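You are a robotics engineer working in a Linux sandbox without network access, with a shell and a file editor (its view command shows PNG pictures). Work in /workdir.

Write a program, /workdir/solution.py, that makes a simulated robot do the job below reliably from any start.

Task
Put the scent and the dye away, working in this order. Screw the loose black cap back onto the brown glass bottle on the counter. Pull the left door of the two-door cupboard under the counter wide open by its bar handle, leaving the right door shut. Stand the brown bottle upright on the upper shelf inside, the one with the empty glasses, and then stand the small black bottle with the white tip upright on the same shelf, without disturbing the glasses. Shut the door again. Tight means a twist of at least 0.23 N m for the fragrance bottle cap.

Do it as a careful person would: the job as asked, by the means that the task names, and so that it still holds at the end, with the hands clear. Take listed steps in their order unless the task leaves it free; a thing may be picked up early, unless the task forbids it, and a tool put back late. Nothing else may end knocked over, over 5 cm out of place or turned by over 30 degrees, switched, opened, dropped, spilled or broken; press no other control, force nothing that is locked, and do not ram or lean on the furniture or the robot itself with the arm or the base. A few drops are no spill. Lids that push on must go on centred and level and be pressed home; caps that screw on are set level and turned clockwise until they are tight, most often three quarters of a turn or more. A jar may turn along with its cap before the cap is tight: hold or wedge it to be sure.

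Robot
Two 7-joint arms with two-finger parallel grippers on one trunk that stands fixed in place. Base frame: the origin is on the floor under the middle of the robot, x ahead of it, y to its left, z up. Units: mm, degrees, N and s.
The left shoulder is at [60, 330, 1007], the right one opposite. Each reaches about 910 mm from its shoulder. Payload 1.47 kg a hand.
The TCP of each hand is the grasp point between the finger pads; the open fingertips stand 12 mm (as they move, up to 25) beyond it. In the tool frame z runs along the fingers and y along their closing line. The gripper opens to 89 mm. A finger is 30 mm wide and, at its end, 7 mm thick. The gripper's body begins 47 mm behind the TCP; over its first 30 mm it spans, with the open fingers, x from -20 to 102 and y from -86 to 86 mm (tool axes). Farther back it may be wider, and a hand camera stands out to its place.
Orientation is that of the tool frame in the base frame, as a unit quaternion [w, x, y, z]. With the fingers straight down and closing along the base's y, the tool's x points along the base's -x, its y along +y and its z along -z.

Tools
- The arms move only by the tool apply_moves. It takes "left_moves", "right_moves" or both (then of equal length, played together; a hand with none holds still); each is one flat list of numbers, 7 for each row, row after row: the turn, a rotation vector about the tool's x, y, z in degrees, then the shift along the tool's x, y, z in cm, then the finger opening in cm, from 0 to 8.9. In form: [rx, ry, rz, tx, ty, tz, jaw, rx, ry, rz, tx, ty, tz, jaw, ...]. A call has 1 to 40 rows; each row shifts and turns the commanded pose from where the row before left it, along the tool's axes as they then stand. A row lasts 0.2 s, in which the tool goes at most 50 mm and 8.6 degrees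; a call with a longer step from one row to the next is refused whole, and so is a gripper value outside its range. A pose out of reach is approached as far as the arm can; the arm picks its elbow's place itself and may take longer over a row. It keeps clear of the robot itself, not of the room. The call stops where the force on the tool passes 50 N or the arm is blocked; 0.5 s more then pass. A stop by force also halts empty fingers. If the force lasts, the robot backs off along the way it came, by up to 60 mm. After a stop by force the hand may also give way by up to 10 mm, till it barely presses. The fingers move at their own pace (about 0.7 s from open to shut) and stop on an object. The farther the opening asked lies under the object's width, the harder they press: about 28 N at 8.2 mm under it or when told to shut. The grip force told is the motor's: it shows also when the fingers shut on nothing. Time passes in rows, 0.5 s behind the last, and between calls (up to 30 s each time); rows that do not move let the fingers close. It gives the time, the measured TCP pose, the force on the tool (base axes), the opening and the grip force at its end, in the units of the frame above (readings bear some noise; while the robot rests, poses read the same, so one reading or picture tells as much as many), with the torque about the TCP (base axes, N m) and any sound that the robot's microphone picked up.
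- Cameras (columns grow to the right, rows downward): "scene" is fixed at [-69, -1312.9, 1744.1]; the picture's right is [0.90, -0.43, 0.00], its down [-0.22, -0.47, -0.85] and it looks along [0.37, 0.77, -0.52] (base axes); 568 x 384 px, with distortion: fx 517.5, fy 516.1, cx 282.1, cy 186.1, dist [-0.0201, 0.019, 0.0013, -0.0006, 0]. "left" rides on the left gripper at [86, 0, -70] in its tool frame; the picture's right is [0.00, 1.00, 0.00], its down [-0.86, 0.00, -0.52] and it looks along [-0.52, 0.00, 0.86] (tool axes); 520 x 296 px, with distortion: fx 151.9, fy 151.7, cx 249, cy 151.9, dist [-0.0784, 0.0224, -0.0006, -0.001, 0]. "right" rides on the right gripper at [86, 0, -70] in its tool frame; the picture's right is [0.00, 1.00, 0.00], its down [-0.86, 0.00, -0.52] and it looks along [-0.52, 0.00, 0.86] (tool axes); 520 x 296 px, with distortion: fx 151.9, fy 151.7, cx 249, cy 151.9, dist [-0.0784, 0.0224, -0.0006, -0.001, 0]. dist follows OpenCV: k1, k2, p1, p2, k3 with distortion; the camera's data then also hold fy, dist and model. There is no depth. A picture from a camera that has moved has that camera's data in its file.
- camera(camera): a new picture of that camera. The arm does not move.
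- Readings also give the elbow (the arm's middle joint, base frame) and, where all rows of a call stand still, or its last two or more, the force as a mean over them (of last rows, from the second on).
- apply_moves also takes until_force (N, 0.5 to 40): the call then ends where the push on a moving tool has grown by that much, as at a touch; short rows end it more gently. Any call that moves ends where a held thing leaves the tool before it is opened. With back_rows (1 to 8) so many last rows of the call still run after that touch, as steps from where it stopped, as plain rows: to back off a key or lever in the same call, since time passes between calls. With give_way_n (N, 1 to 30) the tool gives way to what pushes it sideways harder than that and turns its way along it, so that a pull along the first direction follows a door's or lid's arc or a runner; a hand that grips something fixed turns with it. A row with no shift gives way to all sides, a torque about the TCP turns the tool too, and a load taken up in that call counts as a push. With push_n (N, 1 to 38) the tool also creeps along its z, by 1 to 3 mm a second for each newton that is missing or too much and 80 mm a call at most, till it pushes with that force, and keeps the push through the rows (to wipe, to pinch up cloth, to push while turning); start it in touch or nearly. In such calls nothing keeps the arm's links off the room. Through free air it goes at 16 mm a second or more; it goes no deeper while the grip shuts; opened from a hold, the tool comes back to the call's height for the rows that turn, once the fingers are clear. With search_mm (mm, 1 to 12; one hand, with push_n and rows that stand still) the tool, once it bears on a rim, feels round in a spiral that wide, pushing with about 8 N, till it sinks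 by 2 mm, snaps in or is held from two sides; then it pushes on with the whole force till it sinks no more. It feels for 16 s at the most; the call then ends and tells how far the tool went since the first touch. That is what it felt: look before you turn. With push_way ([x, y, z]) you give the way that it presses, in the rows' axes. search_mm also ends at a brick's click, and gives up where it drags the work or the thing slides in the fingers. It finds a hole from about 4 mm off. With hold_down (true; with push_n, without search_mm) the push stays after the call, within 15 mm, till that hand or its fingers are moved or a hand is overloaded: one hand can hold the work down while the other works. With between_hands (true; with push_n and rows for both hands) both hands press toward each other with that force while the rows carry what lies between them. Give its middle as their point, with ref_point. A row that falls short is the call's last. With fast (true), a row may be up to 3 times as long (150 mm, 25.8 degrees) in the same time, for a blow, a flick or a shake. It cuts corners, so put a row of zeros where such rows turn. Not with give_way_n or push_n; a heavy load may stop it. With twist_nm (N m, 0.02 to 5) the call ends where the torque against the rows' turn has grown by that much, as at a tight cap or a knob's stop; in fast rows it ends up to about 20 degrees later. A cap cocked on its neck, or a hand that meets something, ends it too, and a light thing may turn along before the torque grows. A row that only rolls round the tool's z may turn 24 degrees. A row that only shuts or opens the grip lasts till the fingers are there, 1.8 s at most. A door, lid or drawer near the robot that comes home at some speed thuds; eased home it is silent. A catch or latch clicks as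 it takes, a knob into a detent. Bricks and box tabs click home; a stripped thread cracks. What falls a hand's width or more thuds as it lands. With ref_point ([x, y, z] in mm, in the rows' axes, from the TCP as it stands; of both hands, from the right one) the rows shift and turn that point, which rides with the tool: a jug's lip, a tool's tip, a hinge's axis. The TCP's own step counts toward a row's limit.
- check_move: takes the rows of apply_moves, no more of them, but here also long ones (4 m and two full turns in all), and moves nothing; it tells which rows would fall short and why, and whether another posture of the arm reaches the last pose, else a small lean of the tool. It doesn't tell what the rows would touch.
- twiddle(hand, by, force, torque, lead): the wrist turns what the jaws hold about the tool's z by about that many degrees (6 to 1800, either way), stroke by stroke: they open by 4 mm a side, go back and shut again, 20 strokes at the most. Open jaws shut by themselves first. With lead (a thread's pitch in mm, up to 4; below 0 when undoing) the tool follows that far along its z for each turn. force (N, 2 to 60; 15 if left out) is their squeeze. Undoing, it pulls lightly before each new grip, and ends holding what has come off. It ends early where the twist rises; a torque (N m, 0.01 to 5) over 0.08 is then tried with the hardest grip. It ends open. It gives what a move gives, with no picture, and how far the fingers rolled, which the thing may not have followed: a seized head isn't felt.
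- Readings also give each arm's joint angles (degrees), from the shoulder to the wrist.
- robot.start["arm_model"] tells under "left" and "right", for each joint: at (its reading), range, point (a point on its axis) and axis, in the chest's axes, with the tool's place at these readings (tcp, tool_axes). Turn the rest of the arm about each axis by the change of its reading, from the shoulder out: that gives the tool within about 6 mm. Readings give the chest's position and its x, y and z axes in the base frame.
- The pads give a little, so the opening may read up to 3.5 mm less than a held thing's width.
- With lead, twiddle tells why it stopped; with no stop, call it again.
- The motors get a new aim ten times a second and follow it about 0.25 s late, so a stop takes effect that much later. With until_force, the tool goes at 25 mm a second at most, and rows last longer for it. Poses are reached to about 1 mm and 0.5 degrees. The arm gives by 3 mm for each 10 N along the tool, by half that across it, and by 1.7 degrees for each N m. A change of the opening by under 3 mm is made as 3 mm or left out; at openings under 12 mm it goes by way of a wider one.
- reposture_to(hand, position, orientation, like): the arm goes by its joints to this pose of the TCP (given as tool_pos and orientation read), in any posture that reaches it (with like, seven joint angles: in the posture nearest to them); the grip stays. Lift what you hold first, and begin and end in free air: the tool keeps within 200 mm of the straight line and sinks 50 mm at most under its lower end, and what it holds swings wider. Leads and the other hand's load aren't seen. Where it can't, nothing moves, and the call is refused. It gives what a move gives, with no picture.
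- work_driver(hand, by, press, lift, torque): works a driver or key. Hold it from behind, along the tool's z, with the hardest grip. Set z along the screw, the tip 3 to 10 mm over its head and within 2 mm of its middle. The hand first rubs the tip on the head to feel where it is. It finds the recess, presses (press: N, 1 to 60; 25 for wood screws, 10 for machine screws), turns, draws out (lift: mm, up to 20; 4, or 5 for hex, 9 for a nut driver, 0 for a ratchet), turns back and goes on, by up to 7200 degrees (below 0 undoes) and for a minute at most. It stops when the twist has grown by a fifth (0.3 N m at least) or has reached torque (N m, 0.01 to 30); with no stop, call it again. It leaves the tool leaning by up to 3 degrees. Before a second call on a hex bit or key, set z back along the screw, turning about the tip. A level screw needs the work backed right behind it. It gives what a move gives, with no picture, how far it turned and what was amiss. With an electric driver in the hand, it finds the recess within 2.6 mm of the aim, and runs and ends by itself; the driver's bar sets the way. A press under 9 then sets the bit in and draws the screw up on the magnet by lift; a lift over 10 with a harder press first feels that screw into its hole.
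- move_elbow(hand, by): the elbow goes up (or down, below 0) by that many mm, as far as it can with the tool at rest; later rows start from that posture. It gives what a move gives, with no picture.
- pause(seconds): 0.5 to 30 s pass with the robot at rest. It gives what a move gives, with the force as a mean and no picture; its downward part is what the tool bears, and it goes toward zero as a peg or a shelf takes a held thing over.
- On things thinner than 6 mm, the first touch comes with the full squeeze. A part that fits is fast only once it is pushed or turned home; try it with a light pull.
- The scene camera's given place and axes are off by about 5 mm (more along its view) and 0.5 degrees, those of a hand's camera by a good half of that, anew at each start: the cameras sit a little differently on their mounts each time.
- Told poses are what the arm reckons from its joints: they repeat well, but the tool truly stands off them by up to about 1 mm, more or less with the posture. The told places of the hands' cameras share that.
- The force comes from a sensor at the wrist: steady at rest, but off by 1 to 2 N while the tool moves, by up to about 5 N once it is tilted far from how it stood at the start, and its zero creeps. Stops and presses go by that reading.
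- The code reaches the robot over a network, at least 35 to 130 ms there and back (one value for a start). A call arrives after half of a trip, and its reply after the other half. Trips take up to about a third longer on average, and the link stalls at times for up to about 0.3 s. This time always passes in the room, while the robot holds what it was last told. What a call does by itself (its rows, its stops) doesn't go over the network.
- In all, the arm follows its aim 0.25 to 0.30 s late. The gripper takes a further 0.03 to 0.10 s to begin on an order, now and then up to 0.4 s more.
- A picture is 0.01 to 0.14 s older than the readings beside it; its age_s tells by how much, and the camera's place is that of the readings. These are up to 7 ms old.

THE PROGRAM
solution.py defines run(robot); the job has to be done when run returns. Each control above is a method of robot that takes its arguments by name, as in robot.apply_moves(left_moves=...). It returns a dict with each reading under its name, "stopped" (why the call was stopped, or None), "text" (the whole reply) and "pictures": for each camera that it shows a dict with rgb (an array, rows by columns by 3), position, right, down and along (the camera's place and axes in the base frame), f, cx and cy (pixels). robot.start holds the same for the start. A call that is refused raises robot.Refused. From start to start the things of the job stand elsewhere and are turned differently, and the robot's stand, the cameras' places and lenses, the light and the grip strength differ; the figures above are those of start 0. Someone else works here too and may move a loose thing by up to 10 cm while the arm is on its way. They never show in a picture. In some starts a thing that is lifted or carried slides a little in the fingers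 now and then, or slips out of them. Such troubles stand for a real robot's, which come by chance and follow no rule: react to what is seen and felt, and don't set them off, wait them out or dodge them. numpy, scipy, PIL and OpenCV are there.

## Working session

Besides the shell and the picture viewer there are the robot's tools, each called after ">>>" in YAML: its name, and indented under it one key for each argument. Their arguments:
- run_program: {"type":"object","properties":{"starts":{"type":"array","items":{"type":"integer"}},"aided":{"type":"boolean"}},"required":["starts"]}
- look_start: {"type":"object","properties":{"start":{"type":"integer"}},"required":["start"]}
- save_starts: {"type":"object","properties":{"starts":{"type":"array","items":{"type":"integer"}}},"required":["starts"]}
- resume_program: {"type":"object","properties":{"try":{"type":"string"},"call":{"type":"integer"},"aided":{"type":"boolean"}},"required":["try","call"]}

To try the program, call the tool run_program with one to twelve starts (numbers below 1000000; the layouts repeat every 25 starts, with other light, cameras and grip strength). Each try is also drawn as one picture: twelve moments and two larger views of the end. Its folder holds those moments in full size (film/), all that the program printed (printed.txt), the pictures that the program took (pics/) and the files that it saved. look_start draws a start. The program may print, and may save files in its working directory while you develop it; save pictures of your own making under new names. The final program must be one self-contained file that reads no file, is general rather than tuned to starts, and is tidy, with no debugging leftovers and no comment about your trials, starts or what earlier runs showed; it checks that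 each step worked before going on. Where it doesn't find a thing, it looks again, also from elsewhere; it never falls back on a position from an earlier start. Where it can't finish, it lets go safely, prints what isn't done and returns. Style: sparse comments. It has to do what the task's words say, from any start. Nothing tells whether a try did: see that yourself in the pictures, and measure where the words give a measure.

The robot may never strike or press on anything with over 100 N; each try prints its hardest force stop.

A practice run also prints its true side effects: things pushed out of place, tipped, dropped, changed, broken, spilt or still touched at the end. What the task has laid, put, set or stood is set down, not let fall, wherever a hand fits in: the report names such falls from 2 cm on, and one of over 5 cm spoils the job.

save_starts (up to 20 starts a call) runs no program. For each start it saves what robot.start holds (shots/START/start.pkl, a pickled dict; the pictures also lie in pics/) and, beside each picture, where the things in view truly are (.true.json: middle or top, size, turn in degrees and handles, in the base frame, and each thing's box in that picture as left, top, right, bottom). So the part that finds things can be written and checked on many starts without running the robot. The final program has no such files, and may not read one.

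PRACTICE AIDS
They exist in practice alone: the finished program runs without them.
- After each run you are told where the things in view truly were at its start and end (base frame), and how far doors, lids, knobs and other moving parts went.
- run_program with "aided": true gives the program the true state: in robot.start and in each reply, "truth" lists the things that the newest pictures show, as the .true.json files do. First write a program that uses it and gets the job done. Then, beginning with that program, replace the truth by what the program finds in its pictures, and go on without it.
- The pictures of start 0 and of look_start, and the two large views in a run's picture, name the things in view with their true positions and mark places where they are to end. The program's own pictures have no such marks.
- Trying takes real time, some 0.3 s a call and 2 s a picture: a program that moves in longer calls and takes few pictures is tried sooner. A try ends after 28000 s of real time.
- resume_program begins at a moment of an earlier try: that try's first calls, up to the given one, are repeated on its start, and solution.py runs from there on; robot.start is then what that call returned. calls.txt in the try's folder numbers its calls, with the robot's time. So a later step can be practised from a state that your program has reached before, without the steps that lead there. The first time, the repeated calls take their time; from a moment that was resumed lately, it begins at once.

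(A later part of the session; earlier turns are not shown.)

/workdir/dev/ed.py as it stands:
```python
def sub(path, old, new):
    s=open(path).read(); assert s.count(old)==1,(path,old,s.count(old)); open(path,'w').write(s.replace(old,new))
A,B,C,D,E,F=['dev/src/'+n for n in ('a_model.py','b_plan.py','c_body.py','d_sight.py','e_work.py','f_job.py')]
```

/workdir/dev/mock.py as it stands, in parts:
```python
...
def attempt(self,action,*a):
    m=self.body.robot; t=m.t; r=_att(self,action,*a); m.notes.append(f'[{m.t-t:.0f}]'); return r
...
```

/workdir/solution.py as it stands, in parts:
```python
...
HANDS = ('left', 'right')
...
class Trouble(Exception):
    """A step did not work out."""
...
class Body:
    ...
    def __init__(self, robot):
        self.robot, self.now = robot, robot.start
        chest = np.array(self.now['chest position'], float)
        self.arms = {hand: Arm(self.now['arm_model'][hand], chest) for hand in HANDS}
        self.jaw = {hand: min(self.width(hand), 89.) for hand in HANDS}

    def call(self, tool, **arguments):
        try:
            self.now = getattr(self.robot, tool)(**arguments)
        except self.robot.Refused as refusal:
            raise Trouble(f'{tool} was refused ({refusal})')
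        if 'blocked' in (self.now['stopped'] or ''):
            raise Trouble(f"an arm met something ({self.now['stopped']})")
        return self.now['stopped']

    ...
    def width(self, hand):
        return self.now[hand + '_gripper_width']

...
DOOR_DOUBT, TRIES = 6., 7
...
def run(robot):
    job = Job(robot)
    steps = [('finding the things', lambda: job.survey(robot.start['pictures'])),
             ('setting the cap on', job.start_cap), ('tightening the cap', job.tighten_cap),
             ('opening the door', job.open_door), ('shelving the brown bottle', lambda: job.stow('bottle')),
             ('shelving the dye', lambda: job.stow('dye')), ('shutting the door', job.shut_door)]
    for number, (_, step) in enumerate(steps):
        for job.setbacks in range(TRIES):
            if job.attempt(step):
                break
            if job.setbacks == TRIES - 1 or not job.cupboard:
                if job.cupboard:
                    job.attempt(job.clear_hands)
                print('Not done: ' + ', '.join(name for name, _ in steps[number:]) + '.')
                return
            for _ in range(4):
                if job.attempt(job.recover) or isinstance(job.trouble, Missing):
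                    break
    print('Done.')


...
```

```bash
cd /workdir; cat dev/dbg.py | head -50; cat dev/mk.sh; grep -h -o "heard: .*" runs/0[4-6]*/log.txt | sort | uniq -c; cat dev/src/e_work.py
```

```text
import pickle, time
np.set_printoptions(precision=1, suppress=True, linewidth=220)
def extra_text(r): return [l for l in r['text'].split('\n') if l and not l.startswith(('left_','right_','chest','time_s','right joints','left joints'))]
_call = Body.call
def _logged(self, tool, **k):
    t = time.time()
    self.n = getattr(self, 'n', 0) + 1
    try:
        out = _call(self, tool, **k)
    except Trouble as e:
        print('   #', self.n, tool, 'REFUSED', e); raise
    r = self.now
    h = k.get('hand') or ('left' if 'left_moves' in k else 'right' if 'right_moves' in k else getattr(self, 'lasthand', 'right'))
    self.lasthand = h
    kk = {a: b for a, b in k.items() if a not in ('left_moves', 'right_moves', 'hand', 'position', 'orientation', 'like')}
    n = len(k.get(h + '_moves', [])) // 7
    dev = ' dev %.1f' % np.abs(np.array(k['like']) - r[h + '_joint angles']).max() if 'like' in k else ''
    if VERBOSE: print(f"   #{self.n} t{r['time_s']} {tool[:6]} {h[0]}{n or ''} {kk or ''}{dev} p{r[h+'_tool_pos']} F{r[h+'_force']} T{r[h+'_wrist_torque']} w{r[h+'_gripper_width']}/{r[h+'_grip_force']:.0f}", (r['stopped'] or '')[:70], *[l[:150] for l in extra_text(r) if l != r['stopped']][:3])
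    return out
Body.call = _logged
VERBOSE = True
def truth(b, cam='scene', key='fragr'):
    b.n = getattr(b, 'n', 0) + 1
    r = b.robot.camera(camera=cam)
    print('   truth', [(t['name'][:5] + t['name'][-3:], t['centre'], t.get('yaw'), t.get('tilt')) for t in r.get('truth', []) if key in t['name']])
    return {t['name']: t for t in r.get('truth', [])}
def settle(b, h, pose, n=2):
    for k in range(n):
        if np.linalg.norm(b.pose(h)[0] - pose[0]) > .15: b.move(h, [pose], 20)
def meet(a, c):
    A = np.array([a[1][:2, 1], c[1][:2, 1]])
    return np.linalg.solve(A, [A[0] @ a[0][:2], A[1] @ c[0][:2]])
_look, _approach, _survey, _down, _view = Job.look, Job.approach, Job.survey, Job.set_down, Job.view
def _places(self): return {n: f.round(1)[:2].tolist() for n, f in self.things.items()}
def _look2(self, hand, wanted, again=True):
    try: return _look(self, hand, wanted, again)
    finally: print('   look', self.body.n, wanted, _places(self))
def _survey2(self, pictures=None):
    try: return _survey(self, pictures)
    finally: print('   survey', self.cupboard and (self.cupboard.hinge, round(float(self.cupboard.yaw), 1)), _places(self))
def _approach2(self, plans, purpose):
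    p = _approach(self, plans, purpose)
    print(f'  > {p.hand} {purpose} n{len(plans)} cost {p.cost:.1f} lead {bool(p.lead)} tag {np.round(p.tag) if p.tag is not None else ""} q {np.degrees(p.joints[0]).round()} dev {np.degrees(np.abs(self.body.joints(p.hand) - p.joints[0]).max()):.1f}')
    return p
_fit = View.fit_outline
def _fit2(self, shape, *a):
    x, share = _fit(self, shape, *a)
    print('   fit', shape, x, round(float(share), 2))
#!/bin/bash
# usage: mk.sh [extra files]
cd /workdir; cat dev/src/*.py "$@" > solution.py; python3 -c "import runpy; runpy.run_path('solution.py')['run']" && wc -l solution.py; python3 -m pyflakes solution.py 2>/dev/null | head
     70 heard: click
      1 heard: click hardest press of base, trunk or arm so far: 48 N stops so far: 2
      1 heard: click hardest press of base, trunk or arm so far: 60 N stops so far: 1
      1 heard: click hardest press of base, trunk or arm so far: 70 N stops so far: 1
      1 heard: click stops so far: 1, the hardest at 60 N
      1 heard: crash, thud
      5 heard: thud
      1 heard: thud, thud


OTHER = {'left': 'right', 'right': 'left'}
JAW = {'bottle': 76., 'dye': 58., 'cap': 48.}
SAFE_LEAN = {'bottle': 17., 'dye': 11., 'cap': 30.}
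BAR_JAW, DOOR_PLAY = 42., 2.
OVERLOOK = np.array([60., 0., -170.])  # the TCP from a point in the middle of the hand camera's picture
SIDE_PITCHES = (12, 20, 28, 36, 44)
Plan = namedtuple('Plan', 'cost hand tag path joints lead spaces travel')


class NoWay(Trouble):
    """No clear way was found for the arm."""


class Missing(Trouble):
    """A thing was not found."""


def raised(pose, by):
    return pose[0] + by * UP, pose[1]


def backed(pose, by):
    return pose[0] - by * pose[1][:, 2], pose[1]


def chain(poses, counts):
    """The poses with so many steps from each to the next."""
    return poses[:1] + [pose for a, b, n in zip(poses, poses[1:], counts) for pose in between(a, b, n)]


def grasp(name, foot, yaw, pitch):
    R = aim(yaw, pitch)
    if name == 'cap':
        return foot + 3.5 * UP + 15 * R[2, 0] * (UP + rot_z(yaw)[:, 0]) - 24.5 * R[:, 2], R
    return foot + (SIZE[name][1] - 38 if pitch > 60 else .4 * SIZE[name][1]) * UP, R


def held(name, pitch):
    """A thing as the load of a hand that has grasped it at this pitch."""
    p, R = grasp(name, np.zeros(3), 0, pitch)
    return Load(name, -R.T @ p, R.T @ UP)


def farthest(pitch):
    """How far from its shoulder a hand works on the counter at this pitch."""
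    return 910 - 2.6 * pitch


def way_in(pose):
    """From above down to a grasp on the counter, in six poses."""
    before = backed(pose, 80)
    return chain([raised(before, max(HOVER - before[0][2], 0)), before, pose], (3, 2))


class Workplace:
    """What is known of the room, and the ways of looking, reaching, taking and setting down in it."""

    def __init__(self, robot):
        self.body = Body(robot)
        self.cupboard, self.door, self.clutter = None, 0., []
        self.things, self.load = {}, dict.fromkeys(HANDS)
        self.loose, self.left_at, self.handled = ['bottle', 'dye', 'cap'], {}, None
        self.views, self.setbacks, self.trouble = [], 0, None

    def view(self, camera, pictures=None):
        pictures = pictures or self.body.robot.camera(camera=camera)['pictures']
        balls = []
        for hand in HANDS:
            p, R = self.body.pose(hand)
            space = Space(self.body.arms[hand], self.body.width(hand), [], load=self.load[hand])
            own = np.vstack([space.hand, [(0, y, -64, 24) for y in range(-40, 41, 10)]])
            balls += [space.balls(self.body.joints(hand))[:space.first_palm], np.c_[p + own[:, :3] @ R.T, own[:, 3]]]
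        return View(pictures[camera], np.vstack(balls))

    def standing(self):
        carried = [load.name for load in self.load.values() if load]
        return [name for name in self.loose if name not in carried]

    def survey(self, pictures=None):
        """Find the counter and what stands on it with all cameras, from other places too where need be."""
        views = [self.view(camera, pictures) for camera in ('scene', *HANDS)]
        for hand, ahead in ((None, 0), ('right', 420), ('left', 420), ('right', 600), ('left', 600)):
            if hand and self.cupboard:
                self.attempt(self.hover, hand, ahead)
            elif hand:
                self.body.rows(hand, [[0, 0, 15 if ahead < 500 else -15, 0, 0, 0]] * 2)
            if hand:
                views += [self.view(hand), self.view('scene')]
            self.cupboard = self.cupboard or find_cupboard(views)
            if self.cupboard:
                things = find_things(views, self.cupboard, self.standing())
                self.things.update(things)
                if len(things) == len(self.standing()):
                    break
        if not self.cupboard:
            raise Trouble('the counter was not found')
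        if not self.views:
            self.views, self.clutter = views, find_clutter(views, self.cupboard, things)
        for name in set(self.standing()) - set(things):
            self.things.pop(name, None)

    def where(self, name):
        if name not in self.things:
            raise Missing(f'the {name} was not found')
        return self.things[name]

    def look(self, hand, wanted, again=True):
        """Update the things from a hand's camera; tells whether all still stand about where they were thought."""
        view, still = self.view(hand), True
        if view.at[2] > HOVER and not self.door:
            self.views.append(view)
        for name, fits in view.sightings(self.standing(), self.cupboard, self.things).items():
            old, ends = self.things.get(name), np.array([25 * CIRCLE, 25 * CIRCLE + SIZE[name][1] * UP])
            fits = [foot for fit, foot in fits if fit > CHANCE_FIT[name] + .12 and np.linalg.norm(foot - view.at) < 520
                    and (old is None or np.linalg.norm(foot - old) < 135)
                    and (name == wanted or view.shows(foot + ends))]
            if name == wanted == 'cap' and not fits:  # in a glare it looks light, but its outline shows
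                off, share = view.find_upright(name, old, (14, 14, 1))
                fits = [old + off * (1, 1, 0)] if share > CHANCE_FIT[name] + .1 else []
            if fits:
                foot, clear = fits[0], True
                if name != 'cap' and (name == wanted or view.tells_apart(foot, old)):
                    play = 14 if name == wanted else 26
                    off, share = view.find_upright(self.shape(name), foot, (play, play, 1))
                    clear = share > CLEAR_OUTLINE
                    foot = foot + off * (1, 1, 0) * clear
                moved = view.tells_apart(foot, old) and (clear or name == wanted)
                if moved or name == wanted:
                    self.things[name] = foot
                still &= not moved
            elif name == wanted and again:
                pose = self.body.pose(hand)
                self.go(hand, [raised(backed(pose, 50), 20)])
                still &= self.look(hand, wanted, False)
                self.go(hand, [pose])
                break
            elif name == wanted:
                raise Trouble(f'the {name} is not where it was')
        return still

    def space(self, hand, jaw, touch=(), load=None, door=None, roof=False, other=None):
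        """The room as this arm meets it; its fingers may touch the things named."""
        blocks = self.cupboard.blocks() + self.clutter
        for angle in {self.door, max(self.door - DOOR_PLAY, 0)} if door is None else [door]:
            blocks += self.cupboard.door_blocks(angle, touch)
        for name, foot in self.things.items():
            if not (load and load.name == name):
                margin = 0 if name in touch else 5
                blocks += [post(foot, radius + margin, height, name in touch) for radius, height in BULK[name]]
        if roof:
            blocks.append(self.cupboard.box(TOP_U, TOP_V, (TOP, TOP + 100)))
        if other is None:
            other = self.balls(OTHER[hand])
        return Space(self.body.arms[hand], jaw, blocks, other, load)

    def balls(self, hand):
        space = Space(self.body.arms[hand], self.body.width(hand), [], load=self.load[hand])
        return space.balls(self.body.joints(hand))

    def plans(self, hand, candidates, spaces, travel):
        """Ranked plans for candidates of the form (extra cost, tag, tool path)."""
        if not candidates:
            return []
        extra, tags, paths = zip(*candidates)
        return [Plan(cost, hand, tags[i], paths[i], joints, lead, spaces, travel)
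                for cost, i, joints, lead in options(spaces, paths, extra, self.body.joints(hand), travel)]

    def approach(self, plans, purpose):
        """Bring the hand to the beginning of the best plan that has a clear way to it."""
        plans = sorted(plans, key=lambda plan: plan.cost + RNG.normal(0, .25 * self.setbacks))
        routed = [plan._replace(lead=None) for plan in plans[:40:10]]
        for plan in plans[:2] + [plan for plan in plans[2:] if plan.lead][:6] + routed:
            if not runs_clear(plan, plan.joints[0]):
                continue
            if plan.lead:
                if not rehearse(plan.travel, self.body.joints(plan.hand), plan.lead):
                    continue
                if self.lead_in(plan) and self.arrived(plan):
                    return plan
            for _ in range(3):
                way = route(plan.travel, self.body.joints(plan.hand), plan.joints[0])
                if way is None:
                    break
                if self.body.follow(plan.hand, way, plan.travel):
                    self.go(plan.hand, plan.path[:1], 45)
                    if self.arrived(plan):
                        return plan
        raise NoWay(f'no way was found {purpose}')

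    def lead_in(self, plan):
        """Run along the plan's lead piece by piece, as long as the rest is clear from the arm's true posture."""
        poses = thinned([self.body.pose(plan.hand)] + plan.lead)
        for piece in np.array_split(range(len(poses)), (len(poses) + 6) // 7):
            if piece[0] and not rehearse(plan.travel, self.body.joints(plan.hand), poses[piece[0]:]):
                return False
            self.go(plan.hand, poses[piece[0]:piece[-1] + 1], 45)
        return True

    def arrived(self, plan):
        """Whether the plan can be run from the arm's true posture."""
        return self.body.reached(plan.hand, plan.path[0][0]) and runs_clear(plan, self.body.joints(plan.hand))

    def go(self, hand, poses, step=30., **how):
        if self.body.move(hand, poses, step, **how):
            raise Trouble(f"the {hand} hand was stopped ({self.body.now['stopped']})")

    def reach_in(self, hand, poses):
        """Bring the open fingers round a thing."""
        idle = self.body.force(hand)
        self.go(hand, poses, 22)
        if np.linalg.norm(self.body.force(hand) - idle) > 10:
            raise Trouble(f'the {hand} hand met something')

    def attempt(self, action, *arguments):
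        try:
            action(*arguments)
            return True
        except (Trouble, ValueError, LookupError, cv2.error) as trouble:
            print(f'Trouble: {trouble}.')
            self.trouble = trouble
            return False

    def hover(self, hand, ahead):
        """Hold the hand high, so far from its shoulder toward the counter."""
        shoulder, space = self.body.arms[hand].shoulder, self.space(hand, 89, roof=True)
        to = rot_z(bearing(self.cupboard.at(100, -280, 0) - shoulder))[:, 0]
        candidates = [(0, None, [(shoulder + ahead * to + 170 * UP, aim(bearing(to), pitch, roll))])
                      for pitch in (60, 75) for roll in (0, 150, 180, 210)]
        self.body.jaw[hand] = 89.
        self.approach(self.plans(hand, candidates, [space], space), 'to look over the counter')

    def park(self, hand):
        """Put an idle hand out of the other's way."""
        shoulder = self.body.arms[hand].shoulder
        spot = shoulder + (250, np.sign(shoulder[1]) * 40, 240)
        if np.linalg.norm(self.body.pose(hand)[0] - spot) > 110:
            space = self.space(hand, self.body.jaw[hand], roof=True)
            candidates = [(abs(shift) / 200, None, [(spot + (0, shift, 0), aim(yaw, pitch, roll))])
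                          for shift in (-70, 0, 70) for yaw in (-40, 0, 40)
                          for pitch in (50, 70, 90) for roll in range(0, 360, 90)]
            self.approach(self.plans(hand, candidates, [space], space), f'to park the {hand} hand')
< truncated lines 305-318 >
...ot, plans = self.where(name), planner()
            for hand in {plan.hand for plan in plans}:
                self.body.jaw[hand] = JAW[name]
            plan = self.approach(plans, f'to the {name}')
            if not self.look(plan.hand, name):
                continue
            if plan.path[5][1][2, 2] > -.8:
                self.go(plan.hand, [(p + self.things[name] - foot, R) for p, R in plan.path[3:4]])
                if not self.look(plan.hand, name):
                    self.go(plan.hand, plan.path[:1])
                    continue
            plan = plan._replace(path=[(p + self.things[name] - foot, R) for p, R in plan.path])
            self.reach_in(plan.hand, plan.path[5:6])
            return plan
        raise Trouble(f'the {name} kept moving')

    def shut_on(self, hand, name):
        self.handled, width = name, self.body.grip(hand, 0)
        if not -5 < width - 2 * SIZE[name][0] < 3:
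            raise Trouble(f'the {name} was not gripped (opening {width} mm)')

    def shape(self, name):
        return 'open bottle' if name == 'bottle' and 'cap' in self.loose else name

    def lift(self, hand, name):
        """Take the gripped thing as the hand's load, raise it a little and see that it has come along."""
        p, R = self.body.pose(hand)
        load = Load(name, R.T @ (self.things[name] - p) * (1, 0, 1), R.T @ UP)
        if name != 'cap':
            off, share = self.view(hand).find_upright(self.shape(name), p + R @ load.foot, (7, 7, 7))
            if share < CLEAR_OUTLINE:
                raise Trouble(f'the {name} sits badly in the fingers')
            load.seen_off = R.T @ off
        self.load[hand] = load
        del self.things[name]
        self.go(hand, [raised((p, R), CARRY)], 12)
        self.inspect(hand)
        if np.linalg.norm(load.foot - load.gripped[0]) > 12 or load.lean(R) > 9:
            raise Trouble(f'the {name} slid in the fingers')

    def holds(self, hand):
        return self.load[hand] is not None and self.body.width(hand) > 18

    def still_held(self, hand):
        if not self.holds(hand):
            raise Trouble(f'the {self.load[hand].name} slipped out of the fingers')

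    def inspect(self, hand):
        """Look how the load sits in the fingers; tells whether that is still about as thought."""
        load, (p, R) = self.load[hand], self.body.pose(hand)
        self.still_held(hand)
        if load.seen_off is None:
            return True

        def poses(slips):
            feet, ups = load.slid(slips)
            return p + (feet + load.seen_off) @ R.T, ups @ R.T

        limits = (-2, -14, -1, -2), (48, 34, 1, 2)
        slips, share = self.view(hand).fit_outline(self.shape(load.name), poses, *limits, 1500)
        foot, up = load.slid(slips)
        if share < CLEAR_OUTLINE or np.linalg.norm(foot - load.foot) < 5 and up @ load.up > np.cos(np.radians(3.5)):
            return True
        load.foot, load.up = foot, up
        return False

    def take(self, name, planner):
        hand = self.close_in(name, planner).hand
        self.shut_on(hand, name)
        self.lift(hand, name)
        return hand

    def setting_plans(self, hand, load, R, spots, turns, shelf=False):
        """Plans to set a load, now held at R, down at one of the spots (extra cost, foot), turned by one of turns."""
        candidates, R = [], load.levelled(R)
        for extra, foot in spots:
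            for turn in turns:
                down = foot - rot_z(turn) @ R @ load.foot, rot_z(turn) @ R
                ahead = rot_z(bearing(down[1][:, 2]))[:, 0]
                for front in (80, 140) * shelf:
                    depth = (self.cupboard.local(foot)[0] + front) / (ahead @ rot_z(self.cupboard.yaw)[:, 0])
                    entry = down[0] + 40 * UP - min(depth, 290) * ahead, down[1]
                    stops = [entry, raised(down, 30), down, backed(down, 70), raised(entry, 20)]
                    candidates.append((extra, foot, chain(stops, (5, 1, 2, 4))))
                if not shelf:
                    candidates.append((extra, foot, [raised(down, CARRY)] + way_in(down)[::-1]))
        loaded, free = self.space(hand, 2 * SIZE[load.name][0], load=load), self.space(hand, JAW[load.name])
        return self.plans(hand, candidates, [loaded] * (6 if shelf else 1) + [free] * (7 if shelf else 6), loaded)

    def set_down(self, hand, planner):
        """Carry the hand's load to its place, lower it till it stands, let go, draw back and see it stand."""
        load = self.load[hand]
        for _ in range(4):
            plan = self.approach(planner(), f'to set the {load.name} down')
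            if self.inspect(hand):
                break
        else:
            raise Trouble(f'the {load.name} keeps sliding')
        down = int(np.argmin([p[2] for p, _ in plan.path]))
        if down > 1:
            self.go(hand, [plan.path[down - 1]], 35)
        foot = self.stand_up(hand, plan.tag[2])
        self.body.grip(hand, JAW[load.name])
        self.load[hand], self.things[load.name] = None, foot
        stands = load.name == 'cap'
        for pose in (backed(self.body.pose(hand), 70), plan.path[-1]):
            self.go(hand, [pose])
            stands = stands or self.view(hand).find_upright(self.shape(load.name), foot, (10, 10, 5))[1] > SURE_OUTLINE
        if not stands:
            self.left_at[load.name] = self.things.pop(load.name)
            raise Trouble(f'the {load.name} is not seen standing')

    def stand_up(self, hand, ground):
        """Lower the load till it touches the ground, righting it where it has tilted; gives its foot."""
        load = self.load[hand]
        for tries_left in (3, 2, 1, 0):
            p, R = self.body.pose(hand)
            touched = self.body.shift(hand, (ground - 20 - (p + R @ load.foot)[2]) * UP, 4, until_force=4.)
            self.inspect(hand)
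            p, R = self.body.pose(hand)
            foot = np.r_[(p + R @ load.foot)[:2], ground]
            if not touched or (p + R @ load.foot)[2] > ground + 30:
                raise Trouble(f'the {load.name} found no ground')
            if load.lean(R) < 5.5 or not tries_left:
                break
            ways = [[raised((p, R), 8), (foot + 14 * UP - M @ load.foot, M), (foot - M @ load.foot, M)]
                    for M in (load.levelled(R, share) for share in (1, .6, .3))]
            space = self.space(hand, JAW[load.name])
            ways = [way for way in ways if rehearse(space, self.body.joints(hand), way, False)]
            if not ways:
                break
            self.go(hand, ways[0][:2], 15)
        if load.lean(R) > SAFE_LEAN[load.name]:
            raise Trouble(f'the {load.name} leans too far to stand')
        return foot

    def spots(self, name, merit, also=()):
        """The best free places on the counter as (cost, foot); merit gives the cost of places for the purpose."""
        grid = self.cupboard.at(np.arange(TOP_U[0] + 45, 200, 15.)[:, None], np.arange(-690, 200, 20.), TOP)
        feet = np.vstack([*grid, *also])
        cost = merit(feet) + self.crowding(name, feet)
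        best = []
        for i in np.argsort(cost):
            if len(best) < 8 and all(np.linalg.norm(feet[i] - foot) > 35 for _, foot in best):
                best.append((cost[i], feet[i]))
        return best

    def crowding(self, name, feet):
        others = [post(foot, *SIZE[other]) for other, foot in self.things.items() if other != name]
        room = distance_to(feet + 5 * UP, others + self.clutter + [self.cupboard.box((588, 600), TOP_V, (0, 2000))])
        return 3 * ramp(room, 135, 60) + 20 * (room < 50) + ramp(self.cupboard.local(feet)[:, 0] - TOP_U[0], 65, 15)

    def reach_of(self, hand, feet):
        return np.linalg.norm((feet - self.body.arms[hand].shoulder)[..., :2], axis=-1)

    def least_reach(self, feet):
        return np.min([self.reach_of(hand, feet) for hand in HANDS], 0)

    def put_on_counter(self, hand, merit, also=(), turns=range(-60, 61, 10)):
        load, R = self.load[hand], self.body.pose(hand)[1]
        spots = self.spots(load.name, merit, also)
        self.set_down(hand, lambda: self.setting_plans(hand, load, R, spots, turns))

    def put_down(self, hand):
        """Put the load on the counter, right below if there is room."""
        p, R = self.body.pose(hand)
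        below = np.r_[(p + R @ self.load[hand].foot)[:2], TOP]
        limit = farthest(np.degrees(np.arctan2(-R[2, 2], np.hypot(*R[:2, 2]))))

        def merit(feet):
            way = np.linalg.norm(feet - below, axis=-1)
            return way / 200 + (way > 1) * (4 + 6 * ramp(self.reach_of(hand, feet), limit - 70, limit))

        self.put_on_counter(hand, merit, [below] if self.cupboard.bears(below, 24) else [])

    def fetch(self, name, merit):
        """Bring a thing to a better place on the counter, with whichever hand can."""
        old = self.where(name)

        def elsewhere(feet):
            return merit(feet) + 2 * (np.linalg.norm(feet - old, axis=-1) < 25)

        spot = self.spots(name, elsewhere)[0][1]
        hands = [hand for hand in HANDS if max(self.reach_of(hand, np.array([spot, old]))) < 890]
        pitches = (90, 76, 62) if name == 'cap' else (*SIDE_PITCHES, 90)

        def fitting(hand):
            far = self.reach_of(hand, spot)
            return lambda pitch: 5 * (far > farthest(pitch)) + (name == 'cap') * (90 - pitch) / 50

        def planner():
            return [plan for hand in hands for plan in self.grasp_plans(hand, name, pitches, fitting(hand))]

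        self.put_on_counter(self.take(name, planner), elsewhere)

    def make_room(self):
        """Move one of the things that stand close together to a free place."""
        for name in (name for name in ('dye', 'bottle', 'cap') if name in self.standing() and name in self.things):
            foot = self.things[name]

            def merit(feet):
                return np.linalg.norm(feet - foot, axis=-1) / 400 + 6 * ramp(self.least_reach(feet), 640, 720)

            if any(0 < np.linalg.norm(other - foot) < 125 for other in self.things.values()):
                if self.attempt(self.fetch, name, merit):
                    break
                self.clear_hands()

    def by_either_hand(self, place, name, planner):
        """Approach by the plans of the nearer hand, or else of the other."""
        for hand in sorted(HANDS, key=lambda hand: self.reach_of(hand, place)):
            self.park(OTHER[hand])
            plans = planner(hand)
            if plans:
                self.body.jaw[hand] = JAW[name]
                return self.approach(plans, f'to the {name}')
        raise NoWay(f'no way was found to the {name}')

    def overlook(self, name, place, pitches):
        """A view of the place from a hand at one of the pitches, the first if it can."""
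        def planner(hand):
            space = self.space(hand, JAW[name], roof=True)
            axes = [(.75 * rank, aim(yaw, pitch)) for rank, pitch in enumerate(pitches) for yaw in range(0, 360, 15)]
            return self.plans(hand, [(extra, None, [(np.r_[place[:2], TOP] + R @ OVERLOOK, R)]) for extra, R in axes],
                              [space], space)

        return self.view(self.by_either_hand(place, name, planner).hand)

    def see_lie(self, name, place):
        """Look down on a thing that may have fallen near the place; gives its middle and up direction, or None."""
        for _ in range(3):
            view = self.overlook(name, place, (59, 45, 30))
            lie = view.find_lie(name, self.shape(name), place, self.cupboard, self.things)
            if lie is None or np.linalg.norm((lie[0] - place)[:2]) < 30:
                break
            place = lie[0]
        if lie and name == 'cap' and lie[1][2]:
            foot = np.r_[lie[0][:2], TOP]
            return lie[0], -UP if self.overlook(name, foot, (82, 34)).shows_hollow(foot) else UP
        return lie

    def tipping_plans(self, hand, name, middle, up):
        """Plans to grip a fallen thing for a quarter turn about the closing line; the tag is the side that comes up."""
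        if name != 'cap':
            middle, offset = middle - 8 * up, (0, 0, SIZE[name][0] * 1.5 - 38)
            grips = [(abs(pitch - 114) / 15, bearing(up), pitch) for pitch in range(84, 135, 10)]
        elif up[2]:
            offset, grips = (4.5, 0, -22), [(0, yaw, 100) for yaw in range(0, 360, 15)]
        else:
            offset, grips = (9, 0, -18), [(turn / 30, bearing(up) + turn, 100) for turn in (0, 180)]
        candidates = [(extra, rot_z(yaw)[:, 0], way_in((middle + aim(yaw, pitch) @ offset, aim(yaw, pitch))))
                      for extra, yaw, pitch in grips]
        return self.plans(hand, candidates, [self.space(hand, JAW[name])] * 6, self.space(hand, JAW[name], roof=True))

    def tip(self, name, middle, up):
        """Give a fallen thing a quarter turn and set it down where the hand has room; gives its new up direction."""
        plan = self.by_either_hand(middle, name, lambda hand: self.tipping_plans(hand, name, middle, up))
        hand, rising = plan.hand, plan.tag
        self.reach_in(hand, plan.path[3::2])
        self.shut_on(hand, name)
        p, R = self.body.pose(hand)
        foot = middle - rising * (SIZE[name][0] if up[2] else SIZE[name][1] / 2)
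        self.load[hand] = Load(name, R.T @ (foot - p) * (1, 0, 1), R.T @ rising)
        self.go(hand, [raised((p, R), CARRY + 20 * (name != 'cap'))], 12)

        def merit(feet):
            inward = self.cupboard.local(feet)[:, 0] - TOP_U[0]
            way = np.linalg.norm(feet - middle, axis=-1)
            return np.abs(self.reach_of(hand, feet) - 590) / 80 + 4 * (inward > 65) + way / 600

        self.put_on_counter(hand, merit, turns=range(-180, 180, 15))
        return self.body.pose(hand)[1] @ R.T @ up

    def right(self, name):
        """Find a thing that may have fallen, and turn it till it stands upright."""
        places = [place for place in (self.things.pop(name, None), self.left_at[name]) if place is not None]
        expected = places[0]
        for _ in range(7):
            middle, up = next(filter(None, (self.see_lie(name, place) for place in places)), (None, None))
            if middle is None:
                raise Missing(f'the {name} was not found')
            self.left_at[name] = middle
            if up[2] > 0:
                self.things[name] = np.r_[middle[:2], TOP]
                return
            if name == 'cap' and self.least_reach(middle) > 660:
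                self.things[name] = np.r_[middle[:2], TOP]
                self.fetch(name, lambda feet: np.abs(self.least_reach(feet) - 590) / 80)
            else:
                alike = name == 'cap' and not up[2]  # the ends of a lying cap look alike from above
                expected = self.tip(name, middle, -up if alike and up @ expected < 0 else up)
            places = [self.things.pop(name)]
        raise Trouble(f'the {name} could not be stood up')
```

```bash
cd /workdir; cat > /tmp/e.py <<'EOF'
exec(open('dev/ed.py').read())
sub(C, """        self.jaw = {hand: min(self.width(hand), 89.) for hand in HANDS}
""", """        self.jaw = {hand: min(self.width(hand), 89.) for hand in HANDS}
        self.heard_crash = False
""")
sub(C, """            raise Trouble(f'{tool} was refused ({refusal})')
""", """            raise Trouble(f'{tool} was refused ({refusal})')
        self.heard_crash |= 'crash' in self.now['text']
""")
sub(F, """            if job.setbacks == TRIES - 1 or not job.cupboard:
                if job.cupboard:
                    job.attempt(job.clear_hands)
                print('Not done: ' + ', '.join(name for name, _ in steps[number:]) + '.')
""", """            if job.setbacks == TRIES - 1 or not job.cupboard or job.body.heard_crash:
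                if job.cupboard:
                    job.attempt(job.clear_hands)
                print('Something was heard breaking. ' * job.body.heard_crash
                      + 'Not done: ' + ', '.join(name for name, _ in steps[number:]) + '.')
""")
EOF
python3 /tmp/e.py; grep -n "'text'\|\"text\"\|text=" dev/mock.py | head -3; dev/mk.sh; awk 'length>120' solution.py | wc -l; grep -n -i -E "debug|trial|truth|start [0-9]|layout|pickle|open\(" solution.py | head; grep -n "print(" solution.py; grep -n "#" solution.py; head -30 solution.py
```

```text
18:        r={'stopped':stopped,'text':'','time_s':round(s.t,1)}; s.n+=1
2149 solution.py
0
1270:            print(f'Trouble: {trouble}.')
2143:                print('Something was heard breaking. ' * job.body.heard_crash
2149:    print('Done.')
13:# Furniture measures. Cupboard frame: origin under the left door's hinge, u inward, v to the left.
20:# Radius and height of the things and of their parts, and the balls (height, radius) that stand for them when held.
25:# Arm hull as capsules: link, both ends from the shoulder with all joints at zero, radius.
38:TIGHTEST_ELBOW, TIGHTEST_WRIST, LIMIT_ZONE = 166., -84., 14.  # beyond these, the arm shifts its posture by itself
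336:ARCHES = ((0, 0), (220, 140), (220, 0), (450, 70))  # how high over the counter and how far back a lead swings
337:LEAD_POSES, TRAVEL_ROOM = 18, np.array([0., 8., 12.])  # for links, palm and fingers
640:# Looks of the things from the foot up: height, radius, and how the part below counts as dark low, dark high, white.
652:DEEPEST = 390.  # no hand reaches farther in over the counter
960:        if side:  # the walls shade the wood beside them
1056:OVERLOOK = np.array([60., 0., -170.])  # the TCP from a point in the middle of the hand camera's picture
1168:            if name == wanted == 'cap' and not fits:  # in a glare it looks light, but its outline shows
1595:                alike = name == 'cap' and not up[2]  # the ends of a lying cap look alike from above
1601:# Above the bottle's foot: the cap's lower edge on the rim and in the neck, and the TCP that grips the cap.
1605:# Ways to work the door: the tool's turn off the door's normal, the share of the door's turn that it follows,
1606:# its roll, its first and last pitch, and where it touches.
1729:        lost = self.screwer and 'cap' not in self.things  # then it may lie on the neck
1921:        hands = sorted(HANDS, key=lambda hand: self.reach_of(hand, bar) + 150 * (hand == 'left'))  # it swings left
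1971:            self.shut_door()  # its angle is in doubt
2026:        def cost(u, v):  # the bottle leaves room for the dye
"""Cap the scent bottle, open the cupboard, shelve scent and dye, shut the door (mm, degrees, N)."""
from collections import namedtuple

import cv2
import numpy as np
from scipy import ndimage, optimize
from scipy.sparse.csgraph import dijkstra
from scipy.spatial.transform import Rotation

HANDS = ('left', 'right')
UP = np.array([0., 0., 1.])

# Furniture measures. Cupboard frame: origin under the left door's hinge, u inward, v to the left.
TOP, SHELF, DECK = 910., 520., 740.
TOP_U, TOP_V, TOP_THICK = (-40., 588.), (-790., 510.), 40.
DOOR_WIDTH, DOOR_THICK = 385., 19.
BAR_U, BAR_V, RIGHT_BAR_V, BAR_Z = -38., -349., -422., (660., 832.)
DECK_X, DECK_Y = (-130., 161.), (-455., 455.)

# Radius and height of the things and of their parts, and the balls (height, radius) that stand for them when held.
SIZE = {'bottle': (23.5, 104.), 'dye': (14., 95.), 'cap': (14., 18.)}
BULK = {'bottle': [(23.5, 70), (14, 104)], 'dye': [(14, 63), (10, 92)], 'cap': [(14, 18)]}
BALLS = {'bottle': [(28, 25), (55, 25), (88, 17)], 'dye': [(18, 15), (40, 15), (62, 15), (84, 12)], 'cap': [(12, 9)]}

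# Arm hull as capsules: link, both ends from the shoulder with all joints at zero, radius.
HULL = [(0, (0, 0, -240), (0, 0, 0), 52), (0, (0, 50, 0), (0, 50, 0), 52),
        (1, (0, 80, 0), (0, 80, 125), 50), (1, (0, 40, 125), (0, 0, 125), 52), (1, (0, 0, 165), (0, 0, 200), 50),
        (2, (25, 20, 245), (52, 28, 293), 50), (2, (52, -15, 293), (52, -15, 293), 48),
        (3, (52, -62, 293), (-25, -60, 395), 46), (3, (-25, 0, 380), (-25, 0, 480), 47),
        (3, (-39, -40, 390), (-39, 5, 388), 47), (3, (-33, 0, 435), (-33, 0, 435), 47),
```

```bash
cd /workdir; export OMP_NUM_THREADS=1 OPENBLAS_NUM_THREADS=1; timeout 400 python3 dev/mock.py 0 2>&1 | tail -4 | cut -c1-200
```

```text
0 Done.  sim 250 calls 138 rep 5 pics 31 door 88/0 gap (9.8, 56, 1) lean 0 cpu 73 [0] fetch-bottle [71] [40] [52] [26] [26] [35]
```

>>> run_program:
  starts: [700,701,702,703,704,705,706,707,708,709,710,711]

```text
start 700: the program ran to its end; ended at 386 s after 183 calls; force stops 0; side effects: none; picture: runs/064_start700/film.png
truly, at the start (base frame, mm): lemon fragrance bottle middle [742.0, -156.0, 960.0], turned 164.0 degrees; left wax counter cupboard door middle [582.0, -63.0, 510.0], turned to 0.0 degrees (shut 0.0, open 94.0); dye bottle middle [605.0, -20.0, 954.0], turned -90.0 degrees; dropper cap middle [605.0, -20.0, 989.0], turned -90.0 degrees
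truly, at the end (base frame, mm): left wax counter cupboard door middle [582.0, -63.0, 510.0], turned to -0.0 degrees (shut 0.0, open 94.0); dye bottle middle [642.0, -104.0, 564.0], turned -58.0 degrees; dropper cap middle [642.0, -104.0, 599.0], turned -58.0 degrees; fragrance bottle cap middle [642.0, 13.0, 615.0], turned 12.0 degrees
truly, parts that move: left wax counter cupboard door turns from 0 (shut) to 94 (open) degrees: 0 at the start, 0 to 87.7 on the way, -0 at the end; right wax counter cupboard door turns from 0 (shut) to 94 (open) degrees: 0 at the start, 0 to 0 on the way, 0 at the end; second wax counter drawer slides from 0 (shut) to 475 (open) mm: 0 at the start, 0 to 0 on the way, 0 at the end; third wax counter drawer slides from 0 (shut) to 475 (open) mm: 0 at the start, 0 to 0 on the way, 0 at the end; top wax counter drawer slides from 0 (shut) to 475 (open) mm: 0 at the start, 0 to 0 on the way, 0 at the end
Done.

start 701: the program ran to its end; ended at 358 s after 164 calls; force stops 0; side effects: none; picture: runs/064_start701/film.png
truly, at the start (base frame, mm): lemon fragrance bottle middle [783.0, -77.0, 960.0], turned -123.0 degrees; left wax counter cupboard door middle [632.0, -14.0, 510.0], turned to 0.0 degrees (shut 0.0, open 94.0); dye bottle middle [710.0, 63.0, 954.0], turned -90.0 degrees
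truly, at the end (base frame, mm): lemon fragrance bottle middle [700.0, -136.0, 569.0], turned -111.0 degrees; left wax counter cupboard door middle [632.0, -14.0, 510.0], turned to -0.0 degrees (shut 0.0, open 94.0); dye bottle middle [701.0, 24.0, 564.0], turned -61.0 degrees; dropper cap middle [701.0, 24.0, 599.0], turned -61.0 degrees
truly, parts that move: left wax counter cupboard door turns from 0 (shut) to 94 (open) degrees: 0 at the start, 0 to 88.1 on the way, -0 at the end; right wax counter cupboard door turns from 0 (shut) to 94 (open) degrees: 0 at the start, 0 to 0 on the way, 0 at the end; top wax counter drawer slides from 0 (shut) to 475 (open) mm: 0 at the start, 0 to 0 on the way, 0 at the end; third wax counter drawer slides from 0 (shut) to 475 (open) mm: 0 at the start, 0 to 0 on the way, 0 at the end; second wax counter drawer slides from 0 (shut) to 475 (open) mm: 0 at the start, 0 to 0 on the way, 0 at the end
Done.

start 702: the program ran to its end; ended at 305 s after 131 calls; force stops 0; side effects: none; picture: runs/064_start702/film.png
truly, at the start (base frame, mm): lemon fragrance bottle middle [565.0, 49.0, 960.0], turned 38.0 degrees; left wax counter cupboard door middle [582.0, 36.0, 510.0], turned to 0.0 degrees (shut 0.0, open 94.0); dye bottle middle [717.0, 80.0, 954.0], turned -90.0 degrees; dropper cap middle [717.0, 80.0, 989.0], turned -90.0 degrees
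truly, at the end (base frame, mm): lemon fragrance bottle middle [642.0, -87.0, 569.0], turned 4.0 degrees; left wax counter cupboard door middle [582.0, 36.0, 510.0], turned to -0.0 degrees (shut 0.0, open 94.0); dye bottle middle [645.0, 73.0, 564.0], turned -71.0 degrees; fragrance bottle cap middle [642.0, -87.0, 615.0], turned -116.0 degrees; dropper cap middle [645.0, 73.0, 599.0], turned -71.0 degrees
truly, parts that move: left wax counter cupboard door turns from 0 (shut) to 94 (open) degrees: 0 at the start, 0 to 87.6 on the way, -0 at the end; right wax counter cupboard door turns from 0 (shut) to 94 (open) degrees: 0 at the start, 0 to 0 on the way, 0 at the end; top wax counter drawer slides from 0 (shut) to 475 (open) mm: 0 at the start, 0 to 0 on the way, 0 at the end; third wax counter drawer slides from 0 (shut) to 475 (open) mm: 0 at the start, 0 to 0 on the way, 0 at the end; second wax counter drawer slides from 0 (shut) to 475 (open) mm: 0 at the start, 0 to 0 on the way, 0 at the end
Done.

start 703: the program ran to its end; ended at 449 s after 209 calls; force stops 0; side effects: none; picture: runs/064_start703/film.png
truly, at the start (base frame, mm): lemon fragrance bottle middle [799.0, -125.0, 960.0], turned -23.0 degrees; left wax counter cupboard door middle [632.0, 86.0, 510.0], turned to 0.0 degrees (shut 0.0, open 94.0); dye bottle middle [758.0, 130.0, 954.0], turned -90.0 degrees; dropper cap middle [758.0, 130.0, 989.0], turned -90.0 degrees
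truly, at the end (base frame, mm): lemon fragrance bottle middle [696.0, -38.0, 569.0], turned 48.0 degrees; left wax counter cupboard door middle [632.0, 86.0, 510.0], turned to -0.0 degrees (shut 0.0, open 94.0); fragrance bottle cap middle [696.0, -38.0, 615.0], turned -89.0 degrees
truly, parts that move: left wax counter cupboard door turns from 0 (shut) to 94 (open) degrees: 0 at the start, 0 to 87.8 on the way, -0 at the end; right wax counter cupboard door turns from 0 (shut) to 94 (open) degrees: 0 at the start, 0 to 0 on the way, 0 at the end; top wax counter drawer slides from 0 (shut) to 475 (open) mm: 0 at the start, 0 to 0 on the way, 0 at the end
Trouble: the bottle slid in the fingers.
Trouble: the right hand was stopped (stopped in row 5 (right hand): the held thing left the tool; the commanded pose is now the measured one).
Trouble: the bottle slid in the fingers.
Done.

start 704: the program ran to its end; ended at 350 s after 160 calls; force stops 0; side effects: none; picture: runs/064_start704/film.png
truly, at the start (base frame, mm): lemon fragrance bottle middle [621.0, -80.0, 960.0], turned 100.0 degrees; left wax counter cupboard door middle [582.0, 36.0, 510.0], turned to 0.0 degrees (shut 0.0, open 94.0); dye bottle middle [716.0, 80.0, 954.0], turned -90.0 degrees
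truly, at the end (base frame, mm): lemon fragrance bottle middle [649.0, -83.0, 569.0], turned 87.0 degrees; left wax counter cupboard door middle [582.0, 36.0, 510.0], turned to -0.0 degrees (shut 0.0, open 94.0); dye bottle middle [650.0, 37.0, 564.0], turned -101.0 degrees; fragrance bottle cap middle [649.0, -83.0, 615.0], turned -92.0 degrees; dropper cap middle [650.0, 37.0, 599.0], turned -101.0 degrees
truly, parts that move: left wax counter cupboard door turns from 0 (shut) to 94 (open) degrees: 0 at the start, 0 to 88.3 on the way, -0 at the end; right wax counter cupboard door turns from 0 (shut) to 94 (open) degrees: 0 at the start, 0 to 0 on the way, 0 at the end; top wax counter drawer slides from 0 (shut) to 475 (open) mm: 0 at the start, 0 to 0 on the way, 0 at the end
Done.

start 705: the program ran to its end; ended at 456 s after 213 calls; force stops 0; side effects: none; picture: runs/064_start705/film.png
truly, at the start (base frame, mm): lemon fragrance bottle middle [794.0, 555.0, 960.0], turned 130.0 degrees; left wax counter cupboard door middle [598.0, 437.0, 510.0], turned to 0.0 degrees (shut 0.0, open 94.0); dye bottle middle [710.0, 611.0, 954.0], turned -45.0 degrees
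truly, at the end (base frame, mm): lemon fragrance bottle middle [591.0, 543.0, 569.0], turned 48.0 degrees; left wax counter cupboard door middle [598.0, 437.0, 510.0], turned to -0.0 degrees (shut 0.0, open 94.0); dye bottle middle [676.0, 458.0, 564.0], turned -57.0 degrees; fragrance bottle cap middle [591.0, 543.0, 615.0], turned -69.0 degrees; dropper cap middle [676.0, 458.0, 599.0], turned -57.0 degrees
truly, parts that move: left wax counter cupboard door turns from 0 (shut) to 94 (open) degrees: 0 at the start, 0 to 82.3 on the way, -0 at the end; top wax counter drawer slides from 0 (shut) to 475 (open) mm: 0 at the start, 0 to 0 on the way, 0 at the end; right wax counter cupboard door turns from 0 (shut) to 94 (open) degrees: 0 at the start, 0 to 0 on the way, 0 at the end; second wax counter drawer slides from 0 (shut) to 475 (open) mm: 0 at the start, 0 to 0 on the way, 0 at the end; third wax counter drawer slides from 0 (shut) to 475 (open) mm: 0 at the start, 0 to 0 on the way, 0 at the end
Done.

start 706: the program ran to its end; ended at 396 s after 187 calls; force stops 0; side effects: none; picture: runs/064_start706/film.png
truly, at the start (base frame, mm): lemon fragrance bottle middle [645.0, -240.0, 960.0], turned -165.0 degrees; left wax counter cupboard door middle [632.0, -14.0, 510.0], turned to 0.0 degrees (shut 0.0, open 94.0); dye bottle middle [710.0, -163.0, 954.0], turned -90.0 degrees; dropper cap middle [710.0, -163.0, 989.0], turned -90.0 degrees
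truly, at the end (base frame, mm): lemon fragrance bottle middle [699.0, -137.0, 569.0], turned -141.0 degrees; left wax counter cupboard door middle [632.0, -14.0, 510.0], turned to -0.0 degrees (shut 0.0, open 94.0); dye bottle middle [700.0, 24.0, 564.0], turned -35.0 degrees
truly, parts that move: left wax counter cupboard door turns from 0 (shut) to 94 (open) degrees: 0 at the start, 0 to 87.8 on the way, -0 at the end; right wax counter cupboard door turns from 0 (shut) to 94 (open) degrees: 0 at the start, 0 to 0 on the way, 0 at the end; second wax counter drawer slides from 0 (shut) to 475 (open) mm: 0 at the start, 0 to 0 on the way, 0 at the end; third wax counter drawer slides from 0 (shut) to 475 (open) mm: 0 at the start, 0 to 0 on the way, 0 at the end
Done.

start 707: the program ran to its end; ended at 375 s after 179 calls; force stops 0; side effects: none; picture: runs/064_start707/film.png
truly, at the start (base frame, mm): lemon fragrance bottle middle [801.0, 54.0, 960.0], turned 74.0 degrees; left wax counter cupboard door middle [532.0, -13.0, 510.0], turned to 0.0 degrees (shut 0.0, open 94.0); dye bottle middle [610.0, 131.0, 954.0], turned -90.0 degrees
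truly, at the end (base frame, mm): lemon fragrance bottle middle [598.0, 24.0, 569.0], turned 72.0 degrees; left wax counter cupboard door middle [532.0, -13.0, 510.0], turned to -0.0 degrees (shut 0.0, open 94.0); dye bottle middle [597.0, -96.0, 564.0], turned -116.0 degrees; fragrance bottle cap middle [598.0, 24.0, 615.0], turned -31.0 degrees; dropper cap middle [597.0, -96.0, 599.0], turned -116.0 degrees
truly, parts that move: left wax counter cupboard door turns from 0 (shut) to 94 (open) degrees: 0 at the start, 0 to 71 on the way, -0 at the end; top wax counter drawer slides from 0 (shut) to 475 (open) mm: 0 at the start, 0 to 0 on the way, 0 at the end; right wax counter cupboard door turns from 0 (shut) to 94 (open) degrees: 0 at the start, 0 to 0 on the way, 0 at the end; second wax counter drawer slides from 0 (shut) to 475 (open) mm: 0 at the start, 0 to 0 on the way, 0 at the end; third wax counter drawer slides from 0 (shut) to 475 (open) mm: 0 at the start, 0 to 0 on the way, 0 at the end
Done.

start 708: the program ran to its end; ended at 388 s after 174 calls; force stops 0; side effects: none; picture: runs/064_start708/film.png
truly, at the start (base frame, mm): lemon fragrance bottle middle [835.0, 66.0, 960.0], turned 96.0 degrees; left wax counter cupboard door middle [632.0, -64.0, 510.0], turned to 0.0 degrees (shut 0.0, open 94.0); dye bottle middle [747.0, -20.0, 954.0], turned -90.0 degrees
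truly, at the end (base frame, mm): lemon fragrance bottle middle [728.0, 13.0, 569.0], turned 81.0 degrees; left wax counter cupboard door middle [632.0, -64.0, 510.0], turned to -0.0 degrees (shut 0.0, open 94.0); dye bottle middle [699.0, -66.0, 564.0], turned -68.0 degrees; dropper cap middle [699.0, -66.0, 599.0], turned -68.0 degrees; fragrance bottle cap middle [728.0, 13.0, 615.0], turned -64.0 degrees
truly, parts that move: left wax counter cupboard door turns from 0 (shut) to 94 (open) degrees: 0 at the start, 0 to 88.1 on the way, -0 at the end; top wax counter drawer slides from 0 (shut) to 475 (open) mm: 0 at the start, 0 to 0 on the way, 0 at the end; second wax counter drawer slides from 0 (shut) to 475 (open) mm: 0 at the start, 0 to 0 on the way, 0 at the end; right wax counter cupboard door turns from 0 (shut) to 94 (open) degrees: 0 at the start, 0 to 0 on the way, 0 at the end; third wax counter drawer slides from 0 (shut) to 475 (open) mm: 0 at the start, 0 to 0 on the way, 0 at the end
Done.

start 709: the program ran to its end; ended at 375 s after 164 calls; force stops 0; side effects: none; picture: runs/064_start709/film.png
truly, at the start (base frame, mm): lemon fragrance bottle middle [722.0, -126.0, 960.0], turned 33.0 degrees; left wax counter cupboard door middle [582.0, 36.0, 510.0], turned to 0.0 degrees (shut 0.0, open 94.0); dye bottle middle [611.0, 80.0, 954.0], turned -90.0 degrees; dropper cap middle [611.0, 80.0, 989.0], turned -90.0 degrees
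truly, at the end (base frame, mm): lemon fragrance bottle middle [645.0, -86.0, 569.0], turned 16.0 degrees; left wax counter cupboard door middle [582.0, 36.0, 510.0], turned to -0.0 degrees (shut 0.0, open 94.0); dye bottle middle [649.0, 75.0, 564.0], turned -76.0 degrees; fragrance bottle cap middle [645.0, -86.0, 615.0], turned -103.0 degrees; dropper cap middle [649.0, 75.0, 599.0], turned -76.0 degrees
truly, parts that move: left wax counter cupboard door turns from 0 (shut) to 94 (open) degrees: 0 at the start, 0 to 87.8 on the way, -0 at the end; right wax counter cupboard door turns from 0 (shut) to 94 (open) degrees: 0 at the start, 0 to 0 on the way, 0 at the end; third wax counter drawer slides from 0 (shut) to 475 (open) mm: 0 at the start, 0 to 0 on the way, 0 at the end; second wax counter drawer slides from 0 (shut) to 475 (open) mm: 0 at the start, 0 to 0 on the way, 0 at the end
Done.

start 710: the program ran to its end; ended at 333 s after 151 calls; force stops 0; side effects: none; picture: runs/064_start710/film.png
truly, at the start (base frame, mm): lemon fragrance bottle middle [868.0, -14.0, 960.0], turned -36.0 degrees; left wax counter cupboard door middle [532.0, 86.0, 510.0], turned to 0.0 degrees (shut 0.0, open 94.0); dye bottle middle [610.0, 83.0, 954.0], turned -90.0 degrees; dropper cap middle [610.0, 83.0, 989.0], turned -90.0 degrees; fragrance bottle cap middle [610.0, -120.0, 919.0], turned -90.0 degrees
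truly, at the end (base frame, mm): lemon fragrance bottle middle [599.0, 166.0, 569.0], turned -60.0 degrees; left wax counter cupboard door middle [532.0, 86.0, 510.0], turned to -0.0 degrees (shut 0.0, open 94.0); dye bottle middle [597.0, 84.0, 564.0], turned -55.0 degrees; dropper cap middle [597.0, 84.0, 599.0], turned -55.0 degrees; fragrance bottle cap middle [599.0, 166.0, 615.0], turned -145.0 degrees
truly, parts that move: left wax counter cupboard door turns from 0 (shut) to 94 (open) degrees: 0 at the start, 0 to 71 on the way, -0 at the end; right wax counter cupboard door turns from 0 (shut) to 94 (open) degrees: 0 at the start, 0 to 0 on the way, 0 at the end; second wax counter drawer slides from 0 (shut) to 475 (open) mm: 0 at the start, 0 to 0 on the way, 0 at the end; third wax counter drawer slides from 0 (shut) to 475 (open) mm: 0 at the start, 0 to 0 on the way, 0 at the end; top wax counter drawer slides from 0 (shut) to 475 (open) mm: 0 at the start, 0 to 0 on the way, 0 at the end
Done.

start 711: the program ran to its end; ended at 437 s after 199 calls; force stops 0; side effects: none; picture: runs/064_start711/film.png
truly, at the start (base frame, mm): lemon fragrance bottle middle [791.0, -137.0, 960.0], turned 166.0 degrees; left wax counter cupboard door middle [582.0, -63.0, 510.0], turned to 0.0 degrees (shut 0.0, open 94.0); dye bottle middle [660.0, 166.0, 954.0], turned -90.0 degrees; dropper cap middle [660.0, 166.0, 989.0], turned -90.0 degrees
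truly, at the end (base frame, mm): lemon fragrance bottle middle [641.0, -26.0, 569.0], turned -153.0 degrees; left wax counter cupboard door middle [582.0, -63.0, 510.0], turned to -0.0 degrees (shut 0.0, open 94.0); dye bottle middle [668.0, -145.0, 564.0], turned -116.0 degrees; fragrance bottle cap middle [641.0, -26.0, 615.0], turned -45.0 degrees; dropper cap middle [668.0, -145.0, 599.0], turned -116.0 degrees
truly, parts that move: left wax counter cupboard door turns from 0 (shut) to 94 (open) degrees: 0 at the start, 0 to 88.3 on the way, -0 at the end; right wax counter cupboard door turns from 0 (shut) to 94 (open) degrees: 0 at the start, 0 to 0 on the way, 0 at the end; second wax counter drawer slides from 0 (shut) to 475 (open) mm: 0 at the start, 0 to 0 on the way, 0 at the end; third wax counter drawer slides from 0 (shut) to 475 (open) mm: 0 at the start, 0 to 0 on the way, 0 at the end; top wax counter drawer slides from 0 (shut) to 475 (open) mm: 0 at the start, 0 to 0 on the way, 0 at the end
Done.
```

```bash
cd /workdir; cp solution.py dev/good_064.py; rm -rf dev/src_v11; cp -r dev/src dev/src_v11; cat dev/shelf.py; python3 dev/shelf.py runs/064_start*
```

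```text
import cv2,glob,sys,numpy as np
ims=[]
for d in sys.argv[1:]:
    f=sorted(glob.glob(d+'/pics/*.png'))[-1]; im=cv2.imread(f)
    im=np.clip(im.astype(float)*1.35,0,255).astype(np.uint8)
    im=cv2.resize(im[0:270,30:470],(440,270),interpolation=cv2.INTER_CUBIC)
    cv2.putText(im,d.split('start')[1],(5,22),0,.7,(0,255,255),2); ims.append(im)
while len(ims)%4: ims.append(ims[0]*0)
cv2.imwrite('dev/a.png',np.vstack([np.hstack(ims[i:i+4]) for i in range(0,len(ims),4)]))
```

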